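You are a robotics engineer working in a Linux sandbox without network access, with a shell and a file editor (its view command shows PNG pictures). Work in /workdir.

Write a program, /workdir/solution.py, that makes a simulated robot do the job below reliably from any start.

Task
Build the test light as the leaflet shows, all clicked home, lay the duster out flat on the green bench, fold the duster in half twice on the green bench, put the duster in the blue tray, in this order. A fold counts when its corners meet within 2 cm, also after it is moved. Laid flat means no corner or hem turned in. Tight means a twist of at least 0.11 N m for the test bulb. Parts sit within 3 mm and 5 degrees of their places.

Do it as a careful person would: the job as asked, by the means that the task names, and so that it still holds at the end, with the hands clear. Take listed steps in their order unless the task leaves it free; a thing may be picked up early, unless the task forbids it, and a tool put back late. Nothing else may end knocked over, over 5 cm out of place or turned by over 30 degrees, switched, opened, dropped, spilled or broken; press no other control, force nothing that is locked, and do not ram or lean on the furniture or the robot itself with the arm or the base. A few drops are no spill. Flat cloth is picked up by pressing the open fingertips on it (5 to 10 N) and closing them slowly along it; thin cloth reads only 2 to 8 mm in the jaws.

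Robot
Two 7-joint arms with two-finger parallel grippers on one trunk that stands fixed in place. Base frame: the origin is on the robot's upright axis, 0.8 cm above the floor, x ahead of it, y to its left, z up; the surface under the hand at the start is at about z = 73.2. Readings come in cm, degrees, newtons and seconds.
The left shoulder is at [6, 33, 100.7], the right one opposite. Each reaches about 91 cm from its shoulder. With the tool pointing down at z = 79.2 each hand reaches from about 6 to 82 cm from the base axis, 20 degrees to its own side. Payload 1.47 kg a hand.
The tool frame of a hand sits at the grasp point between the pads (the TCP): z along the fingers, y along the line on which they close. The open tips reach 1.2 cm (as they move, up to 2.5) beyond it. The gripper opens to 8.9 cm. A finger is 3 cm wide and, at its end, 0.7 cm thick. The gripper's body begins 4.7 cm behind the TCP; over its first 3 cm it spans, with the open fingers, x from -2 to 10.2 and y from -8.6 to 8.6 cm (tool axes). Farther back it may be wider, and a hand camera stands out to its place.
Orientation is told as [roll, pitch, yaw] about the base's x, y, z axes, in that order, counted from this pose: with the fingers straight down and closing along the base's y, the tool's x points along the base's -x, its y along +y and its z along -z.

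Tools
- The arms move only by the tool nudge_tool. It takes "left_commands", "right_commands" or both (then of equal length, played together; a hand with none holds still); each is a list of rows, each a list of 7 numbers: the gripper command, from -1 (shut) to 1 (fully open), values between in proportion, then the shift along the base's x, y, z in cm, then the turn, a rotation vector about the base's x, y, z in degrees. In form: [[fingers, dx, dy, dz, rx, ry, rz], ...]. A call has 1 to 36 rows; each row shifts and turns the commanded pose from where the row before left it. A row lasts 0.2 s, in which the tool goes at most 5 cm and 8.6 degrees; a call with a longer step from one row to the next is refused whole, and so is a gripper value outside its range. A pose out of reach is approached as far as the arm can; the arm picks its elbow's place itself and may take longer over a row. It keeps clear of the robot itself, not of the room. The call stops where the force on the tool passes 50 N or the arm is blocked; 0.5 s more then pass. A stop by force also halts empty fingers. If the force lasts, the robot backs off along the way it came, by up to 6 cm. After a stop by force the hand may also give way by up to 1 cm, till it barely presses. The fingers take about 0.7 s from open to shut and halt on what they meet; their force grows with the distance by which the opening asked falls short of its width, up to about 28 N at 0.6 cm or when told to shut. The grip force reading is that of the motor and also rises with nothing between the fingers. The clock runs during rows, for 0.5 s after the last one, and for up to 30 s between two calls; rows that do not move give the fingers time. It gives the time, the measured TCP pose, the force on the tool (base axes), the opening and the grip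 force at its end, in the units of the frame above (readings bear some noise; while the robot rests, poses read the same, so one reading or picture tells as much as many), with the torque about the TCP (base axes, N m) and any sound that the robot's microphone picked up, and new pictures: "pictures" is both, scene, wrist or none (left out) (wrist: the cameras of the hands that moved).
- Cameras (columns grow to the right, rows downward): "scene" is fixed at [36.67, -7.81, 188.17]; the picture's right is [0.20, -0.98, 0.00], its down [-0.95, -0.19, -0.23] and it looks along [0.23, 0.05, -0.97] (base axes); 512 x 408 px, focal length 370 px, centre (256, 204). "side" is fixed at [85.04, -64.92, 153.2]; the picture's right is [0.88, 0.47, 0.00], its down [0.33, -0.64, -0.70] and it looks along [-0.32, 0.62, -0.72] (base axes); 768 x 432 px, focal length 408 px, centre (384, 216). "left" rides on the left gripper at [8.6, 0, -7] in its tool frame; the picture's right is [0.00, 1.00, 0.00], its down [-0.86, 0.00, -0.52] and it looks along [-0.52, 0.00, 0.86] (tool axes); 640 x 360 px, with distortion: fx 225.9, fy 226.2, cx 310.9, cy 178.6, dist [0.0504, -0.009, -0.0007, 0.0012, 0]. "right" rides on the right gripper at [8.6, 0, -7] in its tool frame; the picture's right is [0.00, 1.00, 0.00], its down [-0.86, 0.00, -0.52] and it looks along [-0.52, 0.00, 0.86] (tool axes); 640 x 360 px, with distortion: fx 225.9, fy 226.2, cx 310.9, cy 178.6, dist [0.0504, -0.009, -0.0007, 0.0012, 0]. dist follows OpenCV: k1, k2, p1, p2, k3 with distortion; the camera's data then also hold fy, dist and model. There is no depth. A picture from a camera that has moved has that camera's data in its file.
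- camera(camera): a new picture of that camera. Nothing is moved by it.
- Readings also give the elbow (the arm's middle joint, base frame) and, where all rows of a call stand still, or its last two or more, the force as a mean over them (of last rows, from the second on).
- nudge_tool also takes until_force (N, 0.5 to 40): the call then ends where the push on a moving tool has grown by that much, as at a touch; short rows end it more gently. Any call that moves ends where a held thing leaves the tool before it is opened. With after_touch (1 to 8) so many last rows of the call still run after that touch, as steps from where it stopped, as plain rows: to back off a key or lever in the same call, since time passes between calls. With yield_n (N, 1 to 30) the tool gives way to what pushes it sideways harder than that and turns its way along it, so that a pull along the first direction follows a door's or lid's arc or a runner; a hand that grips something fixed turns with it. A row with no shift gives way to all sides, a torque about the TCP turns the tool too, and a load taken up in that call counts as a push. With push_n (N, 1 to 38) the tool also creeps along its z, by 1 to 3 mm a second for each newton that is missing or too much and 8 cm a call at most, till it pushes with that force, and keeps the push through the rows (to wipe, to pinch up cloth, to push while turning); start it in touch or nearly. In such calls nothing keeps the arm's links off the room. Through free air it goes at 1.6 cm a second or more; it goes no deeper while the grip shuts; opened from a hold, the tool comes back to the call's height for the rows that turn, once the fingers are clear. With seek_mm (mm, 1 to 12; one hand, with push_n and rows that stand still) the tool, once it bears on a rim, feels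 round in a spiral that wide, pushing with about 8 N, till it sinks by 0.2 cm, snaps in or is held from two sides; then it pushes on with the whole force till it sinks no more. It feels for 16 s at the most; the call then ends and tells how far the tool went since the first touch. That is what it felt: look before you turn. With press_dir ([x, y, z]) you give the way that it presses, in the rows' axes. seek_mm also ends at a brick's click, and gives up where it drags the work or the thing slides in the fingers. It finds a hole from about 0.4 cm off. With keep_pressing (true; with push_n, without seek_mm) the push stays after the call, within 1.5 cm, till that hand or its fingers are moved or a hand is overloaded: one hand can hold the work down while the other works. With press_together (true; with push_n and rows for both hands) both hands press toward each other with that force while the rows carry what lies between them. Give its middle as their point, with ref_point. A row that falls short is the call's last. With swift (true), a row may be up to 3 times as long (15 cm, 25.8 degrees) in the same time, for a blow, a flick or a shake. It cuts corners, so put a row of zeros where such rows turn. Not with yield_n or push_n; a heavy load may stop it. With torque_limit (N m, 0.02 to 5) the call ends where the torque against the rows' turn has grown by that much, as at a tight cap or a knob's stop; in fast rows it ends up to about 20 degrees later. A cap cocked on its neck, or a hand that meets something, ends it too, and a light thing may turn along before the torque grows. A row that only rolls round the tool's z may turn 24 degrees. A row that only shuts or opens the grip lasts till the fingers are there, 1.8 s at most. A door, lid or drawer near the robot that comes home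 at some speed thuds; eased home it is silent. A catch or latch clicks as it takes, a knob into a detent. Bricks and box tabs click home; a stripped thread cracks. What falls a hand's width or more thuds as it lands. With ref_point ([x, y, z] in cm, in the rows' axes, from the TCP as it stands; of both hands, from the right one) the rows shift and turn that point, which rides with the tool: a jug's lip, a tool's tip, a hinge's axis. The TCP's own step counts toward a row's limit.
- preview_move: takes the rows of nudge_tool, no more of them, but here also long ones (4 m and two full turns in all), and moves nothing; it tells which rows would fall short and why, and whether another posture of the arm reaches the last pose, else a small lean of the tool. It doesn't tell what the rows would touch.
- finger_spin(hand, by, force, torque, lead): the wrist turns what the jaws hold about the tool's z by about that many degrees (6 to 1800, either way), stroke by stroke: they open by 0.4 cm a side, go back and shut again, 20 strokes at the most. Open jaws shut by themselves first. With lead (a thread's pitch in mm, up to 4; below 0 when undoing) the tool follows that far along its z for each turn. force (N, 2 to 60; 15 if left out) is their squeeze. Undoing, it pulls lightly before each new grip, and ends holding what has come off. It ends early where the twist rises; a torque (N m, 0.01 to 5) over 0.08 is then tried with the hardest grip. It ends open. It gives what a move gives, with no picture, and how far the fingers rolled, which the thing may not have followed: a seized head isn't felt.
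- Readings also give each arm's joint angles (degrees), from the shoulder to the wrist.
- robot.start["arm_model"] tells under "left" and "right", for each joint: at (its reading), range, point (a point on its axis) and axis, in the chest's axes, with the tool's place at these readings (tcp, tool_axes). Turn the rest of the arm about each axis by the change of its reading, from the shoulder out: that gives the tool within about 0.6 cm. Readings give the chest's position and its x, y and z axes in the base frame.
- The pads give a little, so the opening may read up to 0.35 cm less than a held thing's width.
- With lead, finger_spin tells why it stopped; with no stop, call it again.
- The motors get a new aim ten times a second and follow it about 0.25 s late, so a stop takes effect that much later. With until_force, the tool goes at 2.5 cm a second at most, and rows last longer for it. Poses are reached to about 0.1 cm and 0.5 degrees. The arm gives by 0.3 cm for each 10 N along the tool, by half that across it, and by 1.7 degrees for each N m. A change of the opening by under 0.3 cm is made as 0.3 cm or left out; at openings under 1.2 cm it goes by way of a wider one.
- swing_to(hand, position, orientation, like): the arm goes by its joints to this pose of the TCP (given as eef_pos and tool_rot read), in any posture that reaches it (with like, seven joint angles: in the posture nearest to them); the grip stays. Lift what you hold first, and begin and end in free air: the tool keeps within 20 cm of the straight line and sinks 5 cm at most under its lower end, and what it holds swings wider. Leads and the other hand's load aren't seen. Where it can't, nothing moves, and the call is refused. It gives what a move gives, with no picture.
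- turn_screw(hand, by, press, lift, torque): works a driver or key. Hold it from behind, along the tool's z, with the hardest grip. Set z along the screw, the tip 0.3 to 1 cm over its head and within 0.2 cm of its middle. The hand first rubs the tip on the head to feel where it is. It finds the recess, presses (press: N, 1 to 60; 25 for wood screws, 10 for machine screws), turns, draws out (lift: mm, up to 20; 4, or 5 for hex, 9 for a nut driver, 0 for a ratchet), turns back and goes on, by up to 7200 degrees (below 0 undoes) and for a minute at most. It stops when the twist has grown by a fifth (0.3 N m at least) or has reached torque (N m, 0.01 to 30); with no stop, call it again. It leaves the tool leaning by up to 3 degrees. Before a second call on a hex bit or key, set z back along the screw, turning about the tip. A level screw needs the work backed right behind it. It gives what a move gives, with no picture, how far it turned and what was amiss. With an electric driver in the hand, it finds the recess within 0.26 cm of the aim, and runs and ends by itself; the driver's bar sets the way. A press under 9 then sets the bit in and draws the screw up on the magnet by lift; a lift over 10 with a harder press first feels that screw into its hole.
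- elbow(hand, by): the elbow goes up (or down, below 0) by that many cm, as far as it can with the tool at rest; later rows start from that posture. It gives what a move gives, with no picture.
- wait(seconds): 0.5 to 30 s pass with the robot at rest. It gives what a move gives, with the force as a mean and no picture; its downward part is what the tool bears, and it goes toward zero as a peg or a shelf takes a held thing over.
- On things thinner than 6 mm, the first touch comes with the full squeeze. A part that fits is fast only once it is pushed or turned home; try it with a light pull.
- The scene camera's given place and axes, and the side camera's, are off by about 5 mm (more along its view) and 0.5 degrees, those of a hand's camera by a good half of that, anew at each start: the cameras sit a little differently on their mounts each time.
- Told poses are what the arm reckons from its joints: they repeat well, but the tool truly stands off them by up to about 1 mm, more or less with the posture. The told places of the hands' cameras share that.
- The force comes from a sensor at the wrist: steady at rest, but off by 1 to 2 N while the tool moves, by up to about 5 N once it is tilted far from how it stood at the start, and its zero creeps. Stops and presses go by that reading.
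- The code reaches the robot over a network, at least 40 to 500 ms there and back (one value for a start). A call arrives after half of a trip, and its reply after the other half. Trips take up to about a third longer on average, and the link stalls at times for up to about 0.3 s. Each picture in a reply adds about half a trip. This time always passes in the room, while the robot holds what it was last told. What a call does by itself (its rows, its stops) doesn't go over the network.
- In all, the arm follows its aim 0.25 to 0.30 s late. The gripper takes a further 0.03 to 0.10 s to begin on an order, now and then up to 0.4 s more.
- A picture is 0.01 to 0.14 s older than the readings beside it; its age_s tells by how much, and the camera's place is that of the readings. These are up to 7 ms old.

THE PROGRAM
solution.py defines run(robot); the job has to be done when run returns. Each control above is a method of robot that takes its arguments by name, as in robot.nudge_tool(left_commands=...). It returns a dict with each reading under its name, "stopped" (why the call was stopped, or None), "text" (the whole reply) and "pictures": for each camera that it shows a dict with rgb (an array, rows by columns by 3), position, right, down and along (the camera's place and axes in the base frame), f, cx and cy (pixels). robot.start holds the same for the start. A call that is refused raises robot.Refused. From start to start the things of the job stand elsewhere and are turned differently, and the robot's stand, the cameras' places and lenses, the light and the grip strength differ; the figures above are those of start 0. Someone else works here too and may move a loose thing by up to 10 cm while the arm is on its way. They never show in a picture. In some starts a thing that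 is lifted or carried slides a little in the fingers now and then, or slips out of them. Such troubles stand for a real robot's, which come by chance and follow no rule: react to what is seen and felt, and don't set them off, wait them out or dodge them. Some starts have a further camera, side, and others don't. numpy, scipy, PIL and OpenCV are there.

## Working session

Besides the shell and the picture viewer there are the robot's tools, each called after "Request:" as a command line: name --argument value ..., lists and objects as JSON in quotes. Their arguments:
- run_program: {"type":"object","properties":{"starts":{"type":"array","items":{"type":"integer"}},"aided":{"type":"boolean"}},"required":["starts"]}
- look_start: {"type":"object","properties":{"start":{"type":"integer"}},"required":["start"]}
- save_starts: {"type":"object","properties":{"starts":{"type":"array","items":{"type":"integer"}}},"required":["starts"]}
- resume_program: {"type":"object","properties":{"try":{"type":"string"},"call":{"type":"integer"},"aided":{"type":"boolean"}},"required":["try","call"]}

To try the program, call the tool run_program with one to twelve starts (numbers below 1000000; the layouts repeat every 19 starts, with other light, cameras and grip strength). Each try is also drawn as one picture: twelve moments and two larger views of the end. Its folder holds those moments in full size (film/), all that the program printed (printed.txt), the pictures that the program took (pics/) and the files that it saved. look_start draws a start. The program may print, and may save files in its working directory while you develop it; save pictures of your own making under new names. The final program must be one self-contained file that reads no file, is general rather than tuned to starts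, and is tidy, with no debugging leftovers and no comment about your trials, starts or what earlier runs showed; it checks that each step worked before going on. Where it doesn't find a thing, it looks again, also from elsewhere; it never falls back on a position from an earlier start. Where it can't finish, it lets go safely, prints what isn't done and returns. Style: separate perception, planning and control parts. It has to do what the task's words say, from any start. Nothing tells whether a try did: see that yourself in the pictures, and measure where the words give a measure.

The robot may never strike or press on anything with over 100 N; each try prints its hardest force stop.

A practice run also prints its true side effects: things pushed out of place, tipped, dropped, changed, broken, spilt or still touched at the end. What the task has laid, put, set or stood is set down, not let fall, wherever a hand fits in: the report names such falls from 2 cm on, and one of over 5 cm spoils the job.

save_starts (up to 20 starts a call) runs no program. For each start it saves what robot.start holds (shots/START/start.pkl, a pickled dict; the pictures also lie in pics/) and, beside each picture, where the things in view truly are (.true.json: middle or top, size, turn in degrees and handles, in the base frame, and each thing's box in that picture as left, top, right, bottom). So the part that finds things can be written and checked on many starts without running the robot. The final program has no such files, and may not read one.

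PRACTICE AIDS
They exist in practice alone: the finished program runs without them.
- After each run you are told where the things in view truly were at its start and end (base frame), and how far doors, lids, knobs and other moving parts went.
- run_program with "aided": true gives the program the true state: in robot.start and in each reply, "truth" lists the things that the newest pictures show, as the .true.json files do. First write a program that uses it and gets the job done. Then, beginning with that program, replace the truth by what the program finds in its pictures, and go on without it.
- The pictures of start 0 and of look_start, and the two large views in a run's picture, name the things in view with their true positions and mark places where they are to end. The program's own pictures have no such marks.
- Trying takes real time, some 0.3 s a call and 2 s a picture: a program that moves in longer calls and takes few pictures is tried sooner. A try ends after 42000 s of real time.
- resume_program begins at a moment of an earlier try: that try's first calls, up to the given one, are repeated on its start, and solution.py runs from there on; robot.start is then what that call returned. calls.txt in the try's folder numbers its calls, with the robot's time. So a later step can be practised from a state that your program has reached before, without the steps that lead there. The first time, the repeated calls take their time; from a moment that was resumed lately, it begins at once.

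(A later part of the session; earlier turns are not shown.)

Request:
run_program --starts '[1,4,5,9,10,11,14,17]' --aided true

```text
start 1: the program crashed; ended at 65 s after 30 calls; force stops 1, the hardest at 50 N; side effects: wl tray is still touched; picture: runs/039_start1/film.png
truly, at the start (base frame, cm): skirt ring middle [32.5, 29.6, 75.0], turned 155.0 degrees; bulb holder middle [39.8, 10.4, 76.1], turned 42.0 degrees; test bulb middle [64.1, 24.6, 75.9], turned -124.0 degrees; switch module middle [37.6, 18.4, 75.2], turned -50.0 degrees; fuse bridge middle [62.9, 5.2, 74.8], turned -92.0 degrees; pilot neon middle [51.8, 34.4, 74.8], turned 148.0 degrees; probe terminal middle [70.4, 7.7, 74.8], turned -98.0 degrees; duster middle [41.4, 54.1, 75.7], its own corners [[33.3, 58.2, 74.1], [37.4, 51.0, 74.2], [43.9, 49.3, 77.6], [49.5, 61.7, 74.3]], 31% lying open; green bench top [61.6, 4.1, 74.1], turned -86.0 degrees; blue tray top [41.5, 76.4, 74.5], turned -86.0 degrees; solder reel middle [49.0, -8.8, 78.4], turned -86.0 degrees; folded beige shorts middle [45.9, -11.6, 76.5], turned -85.0 degrees; folded beige shorts middle [44.2, -13.2, 74.8], turned -87.0 degrees; red tape middle [43.1, -17.7, 78.2], turned -86.0 degrees; dish middle [67.9, -13.5, 75.2], turned -86.0 degrees; blue tray middle [41.5, 76.4, 75.5], turned -86.0 degrees
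truly, at the end (base frame, cm): skirt ring middle [32.5, 29.6, 75.0], turned 155.0 degrees; bulb holder middle [39.8, 10.4, 76.1], turned 42.0 degrees; test bulb middle [64.1, 24.6, 75.9], turned -124.0 degrees; switch module middle [37.6, 18.4, 75.2], turned -50.0 degrees; fuse bridge middle [62.9, 5.2, 74.8], turned -92.0 degrees; pilot neon middle [50.9, 31.8, 74.8], turned 94.0 degrees; probe terminal middle [70.4, 7.7, 74.8], turned -98.0 degrees; duster middle [40.6, 51.7, 74.2], its own corners [[51.6, 67.1, 74.1], [24.6, 62.2, 74.3], [29.7, 35.7, 74.1], [56.4, 41.1, 74.3]], 97% lying open; green bench top [61.6, 4.1, 74.1], turned -86.0 degrees; blue tray top [41.5, 76.4, 74.5], turned -86.0 degrees; blue tray middle [41.5, 76.4, 75.5], turned -86.0 degrees; red tape middle [43.1, -17.7, 78.2], turned -86.0 degrees; grey shorts middle [54.0, -53.0, 77.4], its own corners (two of the hem, then the upper outer ends) [[49.4, -52.2, 74.2], [51.2, -65.1, 74.2], [61.6, -64.3, 74.6], [63.1, -49.3, 74.3]], the middle of its top edge [56.5, -60.4, 74.2], 18% lying open; folded beige shorts middle [45.9, -11.6, 76.5], turned -85.0 degrees; solder reel middle [49.0, -8.8, 78.4], turned -86.0 degrees; folded beige shorts middle [44.2, -13.2, 74.8], turned -87.0 degrees
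Traceback (most recent call last):
  File "solution.py", line 452, in run
    slide(l,q,goal-q,push=4,step=2,z=.4); tag='%s'%s
    ~~~~~^^^^^^^^^^^^^^^^^^^^^^^^^^^^^^^
  File "solution.py", line 431, in slide
    h.move(raised(P,6),P,opening=w); n=int(np.ceil(length(d)/step))
    ~~~~~~^^^^^^^^^^^^^^^^^^^^^^^^^
  File "solution.py", line 304, in move
    raise Mishap(reply["stopped"])
<run_path>.Mishap: stopped in row 9 (left hand): the force on the tool passed its limit at 50 N (the readings are from after the stop); the commanded pose is now the measured one

start 4: the program crashed; ended at 97 s after 56 calls; force stops 0; side effects: wl tray was pushed out of place; picture: runs/039_start4/film.png
truly, at the start (base frame, cm): skirt ring middle [35.9, -24.2, 75.1], turned 78.0 degrees; bulb holder middle [42.2, 2.9, 76.2], turned -35.0 degrees; test bulb middle [66.7, 3.6, 76.2], turned 118.0 degrees; switch module middle [43.8, -22.6, 75.4], turned 171.0 degrees; fuse bridge middle [38.2, -12.1, 74.9], turned -1.0 degrees; pilot neon middle [37.5, -6.5, 74.9], turned 15.0 degrees; probe terminal middle [57.4, -13.9, 74.9], turned 80.0 degrees; duster middle [56.2, 17.5, 76.0], its own corners [[49.1, 25.4, 74.5], [50.8, 15.9, 74.4], [56.4, 13.4, 77.7], [62.1, 22.8, 74.3]], 27% lying open; green bench top [63.7, -33.4, 74.2], turned -93.0 degrees; blue tray top [51.9, 40.6, 74.6], turned -93.0 degrees; solder reel middle [49.6, -44.8, 78.6], turned -93.0 degrees; folded beige shorts middle [46.3, -47.3, 76.7], turned -91.0 degrees; folded beige shorts middle [44.3, -48.7, 75.0], turned -94.0 degrees; red tape middle [42.8, -53.0, 78.4], turned -93.0 degrees; dish middle [67.9, -51.7, 75.3], turned -93.0 degrees
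truly, at the end (base frame, cm): skirt ring middle [35.9, -24.2, 75.1], turned 78.0 degrees; bulb holder middle [18.9, 0.6, 6.5], turned -131.0 degrees; test bulb middle [73.4, 0.9, 76.2], turned -19.0 degrees; switch module middle [43.8, -22.6, 75.4], turned 171.0 degrees; fuse bridge middle [38.2, -12.1, 74.9], turned -1.0 degrees; pilot neon middle [37.5, -6.5, 74.9], turned 15.0 degrees; probe terminal middle [57.4, -13.9, 74.9], turned 80.0 degrees; duster middle [48.6, 15.5, 74.5], its own corners [[62.1, 26.5, 74.3], [34.7, 28.6, 74.4], [35.5, 1.2, 74.4], [62.9, 3.0, 74.4]], 93% lying open; green bench top [63.7, -33.4, 74.2], turned -93.0 degrees; blue tray top [62.0, 36.6, 74.6], turned -95.0 degrees; blue tray middle [62.0, 36.6, 75.6], turned -95.0 degrees; solder reel middle [49.6, -44.8, 78.6], turned -93.0 degrees; folded beige shorts middle [46.3, -47.3, 76.7], turned -91.0 degrees; red tape middle [42.8, -53.0, 78.4], turned -93.0 degrees; folded beige shorts middle [44.3, -48.7, 75.0], turned -94.0 degrees; leaflet middle [84.7, -1.5, 87.5], turned -89.0 degrees
Traceback (most recent call last):
  File "solution.py", line 452, in run
    slide(l,q,goal-q,push=4,step=2,z=.4); tag='%s'%s
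    ~~~~~^^^^^^^^^^^^^^^^^^^^^^^^^^^^^^^
  File "solution.py", line 433, in slide
    log('slide',h.pose[:3,3]-P[:3,3],h.read('wrist_force'),'%.0f'%(time.time()-t),x['stopped']); h.move(raised(h.pose,7))
                                                                                                 ~~~~~~^^^^^^^^^^^^^^^^^^
  File "solution.py", line 304, in move
    raise Mishap(reply["stopped"])
<run_path>.Mishap: stopped in row 2 (left hand): the held thing left the tool; the commanded pose is now the measured one

start 5: the program ran to its end; ended at 153 s after 77 calls; force stops 0; side effects: none; picture: runs/039_start5/film.png
truly, at the start (base frame, cm): skirt ring middle [34.1, -12.0, 74.2], turned -160.0 degrees; bulb holder middle [29.0, -4.1, 75.3], turned -80.0 degrees; test bulb middle [33.4, 5.0, 75.2], turned -70.0 degrees; switch module middle [57.0, -8.7, 74.5], turned -85.0 degrees; fuse bridge middle [56.2, 11.4, 74.0], turned 114.0 degrees; pilot neon middle [35.3, -5.8, 74.0], turned -128.0 degrees; probe terminal middle [56.9, -20.8, 74.0], turned -84.0 degrees; duster middle [44.5, 18.4, 75.1], its own corners [[37.2, 25.3, 75.2], [37.8, 15.9, 73.4], [40.6, 6.2, 76.1], [52.0, 22.4, 73.4]], 33% lying open; green bench top [56.7, -27.3, 73.3], turned -94.0 degrees; blue tray top [46.3, 47.0, 73.7], turned -94.0 degrees; solder reel middle [42.4, -38.4, 77.6], turned -94.0 degrees; leaflet middle [73.6, -11.8, 86.6], turned -103.0 degrees; blue tray middle [46.3, 47.0, 74.7], turned -94.0 degrees; folded beige shorts middle [39.0, -40.8, 75.7], turned -92.0 degrees; folded beige shorts middle [37.1, -42.1, 74.1], turned -95.0 degrees; red tape middle [35.4, -46.5, 77.5], turned -94.0 degrees
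truly, at the end (base frame, cm): skirt ring middle [34.1, -12.0, 74.2], turned -160.0 degrees; bulb holder middle [29.0, -4.1, 75.3], turned -80.0 degrees; test bulb middle [38.1, 0.9, 75.2], turned 108.0 degrees; switch module middle [57.0, -8.7, 74.5], turned -85.0 degrees; fuse bridge middle [60.4, 11.0, 74.0], turned 161.0 degrees; pilot neon middle [35.3, -5.8, 74.0], turned -128.0 degrees; probe terminal middle [56.9, -20.8, 74.0], turned -84.0 degrees; duster middle [42.6, 21.6, 73.5], its own corners [[28.5, 35.3, 73.4], [29.1, 7.8, 73.7], [56.4, 7.7, 73.4], [55.8, 35.1, 73.5]], 98% lying open; green bench top [56.7, -27.3, 73.3], turned -94.0 degrees; blue tray top [46.3, 47.0, 73.7], turned -94.0 degrees; solder reel middle [42.4, -38.4, 77.6], turned -94.0 degrees; red tape middle [35.4, -46.5, 77.5], turned -94.0 degrees; folded beige shorts middle [39.0, -40.8, 75.7], turned -92.0 degrees; folded beige shorts middle [37.1, -42.1, 74.1], turned -95.0 degrees; dish middle [60.5, -45.6, 74.4], turned -94.0 degrees; blue tray middle [46.3, 47.0, 74.7], turned -94.0 degrees

start 9: the program crashed; ended at 56 s after 30 calls; force stops 1, the hardest at 80 N; side effects: wl tray is still touched; picture: runs/039_start9/film.png
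truly, at the start (base frame, cm): skirt ring middle [46.0, -1.6, 74.7], turned -144.0 degrees; bulb holder middle [36.9, -9.4, 75.8], turned 153.0 degrees; test bulb middle [67.5, -9.0, 75.7], turned -64.0 degrees; switch module middle [44.0, 12.4, 74.9], turned -145.0 degrees; fuse bridge middle [73.1, -0.4, 74.5], turned 132.0 degrees; pilot neon middle [60.5, -20.3, 74.5], turned 128.0 degrees; probe terminal middle [68.5, -22.6, 74.5], turned 56.0 degrees; duster middle [60.7, 22.8, 75.7], its own corners [[53.8, 29.5, 74.6], [56.8, 21.3, 74.1], [60.6, 17.7, 77.3], [65.5, 29.3, 73.9]], 26% lying open; green bench top [63.3, -26.4, 73.8], turned -104.0 degrees; blue tray top [66.3, 48.5, 74.2], turned -104.0 degrees; solder reel middle [47.3, -34.9, 78.1], turned -104.0 degrees; folded beige shorts middle [43.5, -36.6, 76.2], turned -103.0 degrees; red tape middle [39.0, -41.6, 78.0], turned -104.0 degrees; folded beige shorts middle [41.4, -37.6, 74.6], turned -105.0 degrees
truly, at the end (base frame, cm): skirt ring middle [46.0, -1.6, 74.7], turned -144.0 degrees; bulb holder middle [36.9, -9.4, 75.8], turned 153.0 degrees; test bulb middle [67.5, -9.0, 75.7], turned -64.0 degrees; switch module middle [41.9, 9.7, 74.9], turned -95.0 degrees; fuse bridge middle [73.1, -0.4, 74.5], turned 132.0 degrees; pilot neon middle [60.5, -20.3, 74.5], turned 128.0 degrees; probe terminal middle [68.5, -22.6, 74.5], turned 56.0 degrees; duster middle [58.2, 24.2, 73.9], its own corners [[46.7, 40.1, 73.9], [43.1, 12.9, 74.2], [69.4, 8.2, 73.9], [73.5, 35.1, 74.1]], 96% lying open; green bench top [63.3, -26.4, 73.8], turned -104.0 degrees; blue tray top [66.3, 48.5, 74.2], turned -104.0 degrees; blue tray middle [66.3, 48.5, 75.2], turned -104.0 degrees; red tape middle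 [39.0, -41.6, 78.0], turned -104.0 degrees; solder reel middle [47.3, -34.9, 78.1], turned -104.0 degrees; folded beige shorts middle [43.5, -36.6, 76.2], turned -103.0 degrees; folded beige shorts middle [41.4, -37.6, 74.6], turned -105.0 degrees; dish middle [63.9, -45.1, 74.9], turned -104.0 degrees
Traceback (most recent call last):
  File "solution.py", line 452, in run
    slide(l,q,goal-q,push=4,step=2,z=.4); tag='%s'%s
    ~~~~~^^^^^^^^^^^^^^^^^^^^^^^^^^^^^^^
  File "solution.py", line 431, in slide
    h.move(raised(P,6),P,opening=w); n=int(np.ceil(length(d)/step))
    ~~~~~~^^^^^^^^^^^^^^^^^^^^^^^^^
  File "solution.py", line 304, in move
    raise Mishap(reply["stopped"])
<run_path>.Mishap: stopped in row 9 (left hand): the force on the tool passed its limit at 80 N (the readings are from after the stop); the commanded pose is now the measured one

start 10: the program ran to its end; ended at 160 s after 77 calls; force stops 0; side effects: none; picture: runs/039_start10/film.png
truly, at the start (base frame, cm): skirt ring middle [42.9, -14.4, 73.9], turned -165.0 degrees; bulb holder middle [73.3, -5.7, 75.0], turned 55.0 degrees; test bulb middle [46.6, 0.5, 75.0], turned 160.0 degrees; switch module middle [69.5, -13.2, 74.2], turned 115.0 degrees; fuse bridge middle [62.4, 3.1, 73.7], turned 36.0 degrees; pilot neon middle [49.5, -9.0, 73.7], turned 156.0 degrees; probe terminal middle [60.5, -23.7, 73.7], turned 92.0 degrees; duster middle [54.9, 20.9, 74.7], its own corners [[49.1, 29.4, 73.1], [50.1, 19.6, 73.2], [55.7, 14.1, 75.4], [60.2, 25.5, 73.1]], 30% lying open; green bench top [65.2, -29.4, 73.0], turned -98.0 degrees; blue tray top [61.2, 45.5, 73.4], turned -98.0 degrees; solder reel middle [50.1, -39.3, 77.4], turned -98.0 degrees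; folded beige shorts middle [46.5, -41.3, 75.4], turned -97.0 degrees; folded beige shorts middle [44.5, -42.5, 73.8], turned -100.0 degrees; leaflet middle [89.4, -8.0, 86.3], turned -93.0 degrees; red tape middle [42.4, -46.7, 77.2], turned -98.0 degrees; dish middle [67.5, -47.9, 74.1], turned -98.0 degrees
truly, at the end (base frame, cm): skirt ring middle [42.9, -14.4, 73.9], turned -165.0 degrees; bulb holder middle [73.3, -5.7, 75.0], turned 55.0 degrees; test bulb middle [48.5, -1.4, 75.0], turned -60.0 degrees; switch module middle [69.5, -13.2, 74.2], turned 115.0 degrees; fuse bridge middle [74.4, 3.5, 73.7], turned 70.0 degrees; pilot neon middle [49.5, -9.0, 73.7], turned 156.0 degrees; probe terminal middle [60.5, -23.7, 73.7], turned 92.0 degrees; duster middle [54.5, 21.0, 73.1], its own corners [[41.2, 35.3, 73.1], [40.5, 7.8, 73.3], [67.5, 6.5, 73.3], [68.6, 34.0, 73.1]], 98% lying open; green bench top [65.2, -29.4, 73.0], turned -98.0 degrees; blue tray top [61.2, 45.5, 73.4], turned -98.0 degrees; red tape middle [42.4, -46.7, 77.2], turned -98.0 degrees; solder reel middle [50.1, -39.3, 77.4], turned -98.0 degrees; folded beige shorts middle [46.5, -41.3, 75.4], turned -97.0 degrees; folded beige shorts middle [44.5, -42.5, 73.8], turned -100.0 degrees; dish middle [67.5, -47.9, 74.1], turned -98.0 degrees; blue tray middle [61.2, 45.5, 74.4], turned -98.0 degrees

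start 11: the program crashed; ended at 62 s after 32 calls; force stops 0; side effects: wl tray was pushed out of place; picture: runs/039_start11/film.png
truly, at the start (base frame, cm): skirt ring middle [35.9, -21.2, 75.3], turned 96.0 degrees; bulb holder middle [44.4, -2.1, 76.4], turned -153.0 degrees; test bulb middle [34.5, -3.5, 76.4], turned 70.0 degrees; switch module middle [68.8, -32.8, 75.6], turned 175.0 degrees; fuse bridge middle [61.7, -29.8, 75.1], turned 31.0 degrees; pilot neon middle [65.5, -24.1, 75.1], turned 109.0 degrees; probe terminal middle [40.8, -16.2, 75.1], turned 130.0 degrees; duster middle [57.9, 16.5, 75.9], its own corners [[50.1, 24.4, 75.3], [51.9, 14.6, 74.6], [54.8, 2.4, 76.8], [66.1, 21.0, 74.5]], 36% lying open; green bench top [59.5, -35.9, 74.4], turned -101.0 degrees; blue tray top [59.2, 39.1, 74.8], turned -101.0 degrees; solder reel middle [43.9, -45.1, 78.8], turned -101.0 degrees; folded beige shorts middle [40.2, -46.9, 76.8], turned -100.0 degrees; folded beige shorts middle [38.0, -48.0, 75.2], turned -103.0 degrees; red tape middle [35.8, -52.1, 78.6], turned -101.0 degrees
truly, at the end (base frame, cm): skirt ring middle [35.9, -21.2, 75.3], turned 96.0 degrees; bulb holder middle [44.4, -2.1, 76.4], turned -153.0 degrees; test bulb middle [34.5, -3.5, 76.4], turned 70.0 degrees; switch module middle [68.8, -32.8, 75.6], turned 175.0 degrees; fuse bridge middle [61.7, -29.8, 75.1], turned 31.0 degrees; pilot neon middle [65.5, -24.1, 75.1], turned 109.0 degrees; probe terminal middle [40.8, -16.2, 75.1], turned 130.0 degrees; duster middle [51.9, 16.7, 74.9], its own corners [[58.7, 26.6, 74.5], [39.1, 30.2, 74.6], [39.0, 3.4, 74.6], [66.5, 4.9, 74.8]], 83% lying open; green bench top [59.5, -35.9, 74.4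], turned -101.0 degrees; blue tray top [71.4, 32.5, 74.8], turned -96.0 degrees; blue tray middle [71.4, 32.5, 75.8], turned -96.0 degrees; solder reel middle [43.9, -45.1, 78.8], turned -101.0 degrees; red tape middle [35.8, -52.1, 78.6], turned -101.0 degrees; folded beige shorts middle [40.2, -46.9, 76.8], turned -100.0 degrees; folded beige shorts middle [38.0, -48.0, 75.2], turned -103.0 degrees; dish middle [60.8, -54.6, 75.5], turned -101.0 degrees
Traceback (most recent call last):
  File "solution.py", line 452, in run
    slide(l,q,goal-q,push=4,step=2,z=.4); tag='%s'%s
    ~~~~~^^^^^^^^^^^^^^^^^^^^^^^^^^^^^^^
  File "solution.py", line 433, in slide
    log('slide',h.pose[:3,3]-P[:3,3],h.read('wrist_force'),'%.0f'%(time.time()-t),x['stopped']); h.move(raised(h.pose,7))
                                                                                                 ~~~~~~^^^^^^^^^^^^^^^^^^
  File "solution.py", line 304, in move
    raise Mishap(reply["stopped"])
<run_path>.Mishap: stopped in row 2 (left hand): the held thing left the tool; the commanded pose is now the measured one

start 14: the program ran to its end; ended at 152 s after 77 calls; force stops 0; side effects: none; picture: runs/039_start14/film.png
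truly, at the start (base frame, cm): skirt ring middle [37.0, -24.7, 75.6], turned 80.0 degrees; bulb holder middle [64.5, -8.6, 76.7], turned -143.0 degrees; test bulb middle [70.1, -20.8, 76.6], turned 147.0 degrees; switch module middle [44.7, -21.5, 75.9], turned -136.0 degrees; fuse bridge middle [71.9, -13.7, 75.4], turned -174.0 degrees; pilot neon middle [58.8, -35.2, 75.4], turned -47.0 degrees; probe terminal middle [67.3, -30.9, 75.4], turned -88.0 degrees; duster middle [55.6, 7.5, 76.3], its own corners [[47.0, 13.5, 74.8], [50.4, 4.1, 74.8], [54.2, -4.2, 76.1], [63.9, 14.2, 74.8]], 32% lying open; green bench top [65.5, -41.6, 74.7], turned -94.0 degrees; blue tray top [55.8, 32.8, 75.1], turned -94.0 degrees; solder reel middle [51.2, -52.6, 79.1], turned -94.0 degrees; folded beige shorts middle [47.7, -55.0, 77.2], turned -93.0 degrees; folded beige shorts middle [45.8, -56.3, 75.5], turned -95.0 degrees; red tape middle [44.1, -60.6, 78.9], turned -94.0 degrees; dish middle [69.2, -59.9, 75.8], turned -94.0 degrees; blue tray middle [55.8, 32.8, 76.1], turned -94.0 degrees
truly, at the end (base frame, cm): skirt ring middle [37.0, -24.7, 75.6], turned 80.0 degrees; bulb holder middle [68.4, -9.0, 76.7], turned -159.0 degrees; test bulb middle [70.1, -20.8, 76.6], turned 147.0 degrees; switch module middle [44.7, -21.5, 75.9], turned -136.0 degrees; fuse bridge middle [71.9, -13.7, 75.4], turned -174.0 degrees; pilot neon middle [58.8, -35.2, 75.4], turned -47.0 degrees; probe terminal middle [67.3, -30.9, 75.4], turned -88.0 degrees; duster middle [50.4, 6.3, 74.8], its own corners [[37.7, 21.3, 74.8], [35.7, -6.2, 75.1], [62.6, -8.5, 74.8], [64.7, 18.6, 75.0]], 98% lying open; green bench top [65.5, -41.6, 74.7], turned -94.0 degrees; blue tray top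 [55.8, 32.8, 75.1], turned -94.0 degrees; solder reel middle [51.2, -52.6, 79.1], turned -94.0 degrees; folded beige shorts middle [47.7, -55.0, 77.2], turned -93.0 degrees; folded beige shorts middle [45.8, -56.3, 75.5], turned -95.0 degrees; red tape middle [44.1, -60.6, 78.9], turned -94.0 degrees; blue tray middle [55.8, 32.8, 76.1], turned -94.0 degrees; dish middle [69.2, -59.9, 75.8], turned -94.0 degrees

start 17: the program ran to its end; ended at 154 s after 77 calls; force stops 0; side effects: none; picture: runs/039_start17/film.png
truly, at the start (base frame, cm): skirt ring middle [47.5, -20.7, 75.0], turned -105.0 degrees; bulb holder middle [44.0, -10.1, 76.1], turned 86.0 degrees; test bulb middle [66.4, -5.6, 78.0], turned -78.0 degrees; switch module middle [49.1, -14.3, 75.2], turned -2.0 degrees; fuse bridge middle [70.8, 1.2, 74.8], turned 74.0 degrees; pilot neon middle [49.3, -0.8, 74.8], turned -160.0 degrees; probe terminal middle [47.4, -4.8, 74.8], turned -27.0 degrees; duster middle [58.9, 19.4, 75.6], its own corners [[50.6, 23.6, 74.1], [56.0, 15.1, 74.2], [63.3, 19.4, 76.8], [64.8, 29.7, 74.2]], 29% lying open; green bench top [72.4, -30.2, 74.1], turned -90.0 degrees; blue tray top [57.7, 43.3, 74.5], turned -90.0 degrees; solder reel middle [58.9, -42.2, 78.4], turned -90.0 degrees; folded beige shorts middle [55.6, -44.7, 76.5], turned -89.0 degrees; folded beige shorts middle [53.8, -46.2, 74.8], turned -92.0 degrees; red tape middle [52.4, -50.7, 78.2], turned -90.0 degrees; blue tray middle [57.7, 43.3, 75.5], turned -90.0 degrees
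truly, at the end (base frame, cm): skirt ring middle [47.5, -20.7, 75.0], turned -105.0 degrees; bulb holder middle [44.0, -10.1, 76.1], turned 86.0 degrees; test bulb middle [66.5, -5.7, 78.0], turned -80.0 degrees; switch module middle [49.1, -14.3, 75.2], turned -2.0 degrees; fuse bridge middle [74.0, 0.4, 74.8], turned 51.0 degrees; pilot neon middle [51.2, -6.3, 74.8], turned -71.0 degrees; probe terminal middle [47.4, -4.8, 74.8], turned -27.0 degrees; duster middle [53.4, 15.5, 74.2], its own corners [[40.4, 30.4, 74.1], [39.1, 2.8, 74.3], [66.0, 0.5, 74.1], [67.7, 27.8, 74.2]], 98% lying open; green bench top [72.4, -30.2, 74.1], turned -90.0 degrees; blue tray top [57.7, 43.3, 74.5], turned -90.0 degrees; red tape middle [52.4, -50.7, 78.2], turned -90.0 degrees; folded beige shorts middle [55.6, -44.7, 76.5], turned -89.0 degrees; solder reel middle [58.9, -42.2, 78.4], turned -90.0 degrees; folded beige shorts middle [53.8, -46.2, 74.8], turned -92.0 degrees; blue tray middle [57.7, 43.3, 75.5], turned -90.0 degrees; dish middle [77.4, -48.2, 75.2], turned -90.0 degrees
```

```bash
cd /workdir; python dev/tops.py 039 0.43; grep -h "STOP\|refused" runs/039*/log.txt | cut -c1-150
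```

```text
 111    # 30 nudge_tool STOPPED stopped in row 9 (left hand): the force on the tool passed its limit at 50 N (the readings are from after the stop); t
 123    # 32 nudge_tool STOPPED stopped in row 2 (left hand): the held thing left the tool; the commanded pose is now the measured one
 117    # 31 nudge_tool STOPPED stopped in row 6 (left hand): the held thing left the tool; the commanded pose is now the measured one
 192    # 56 nudge_tool STOPPED stopped in row 2 (left hand): the held thing left the tool; the commanded pose is now the measured one
  98    # 30 nudge_tool STOPPED stopped in row 9 (left hand): the force on the tool passed its limit at 80 N (the readings are from after the stop); t
```

View /workdir/view/a.png

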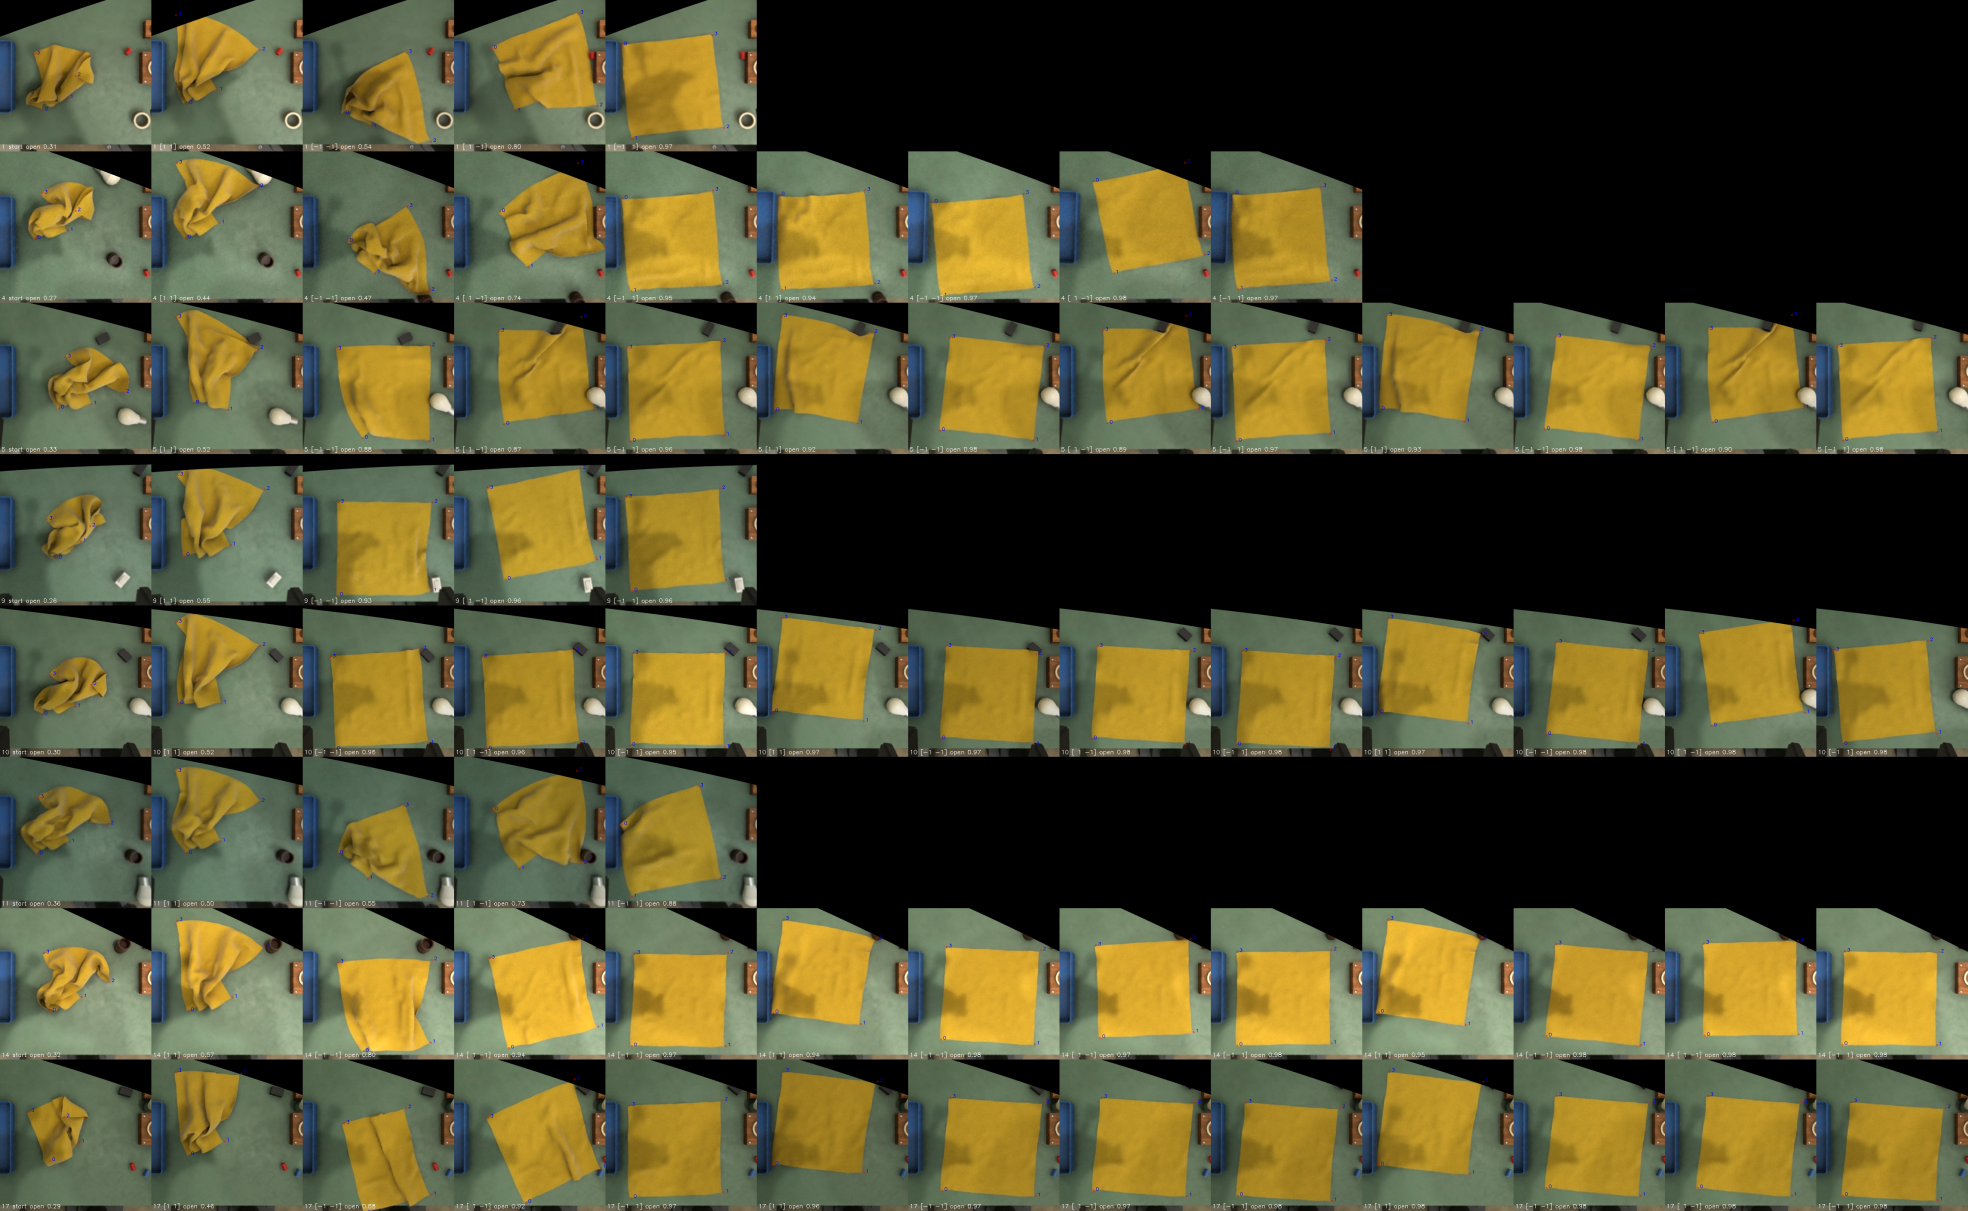

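```bash
cd /workdir && ls && cat build.sh && wc -l src/*.py dev/*.py
```

```text
__pycache__
build.sh
dev
last.sh
pics
runs
shots
solution.py
src
start0
view
#!/bin/bash
cd /workdir
if [ $# -eq 0 ]; then cat src/*.py > solution.py; else cat src/*.py dev/hooks.py "$@" > solution.py; fi
cat src/*.py dev/hooks.py > dev/lib.py
python -m py_compile solution.py
  106 src/00_head.py
    8 src/10_models.py
   50 src/20_view.py
   45 src/40_arm.py
  116 src/60_hand.py
   27 dev/base0.py
   62 dev/ch.py
  115 dev/cl0.py
   10 dev/crops.py
   36 dev/e1.py
   42 dev/e2.py
   15 dev/e3.py
   22 dev/e3h.py
   14 dev/e4.py
    7 dev/e5.py
   12 dev/e6.py
   53 dev/hooks.py
   27 dev/kin0.py
   19 dev/lay.py
  378 dev/lib.py
   14 dev/mont.py
   11 dev/pic.py
   11 dev/t1.py
   17 dev/t2.py
   10 dev/tops.py
 1227 total
```

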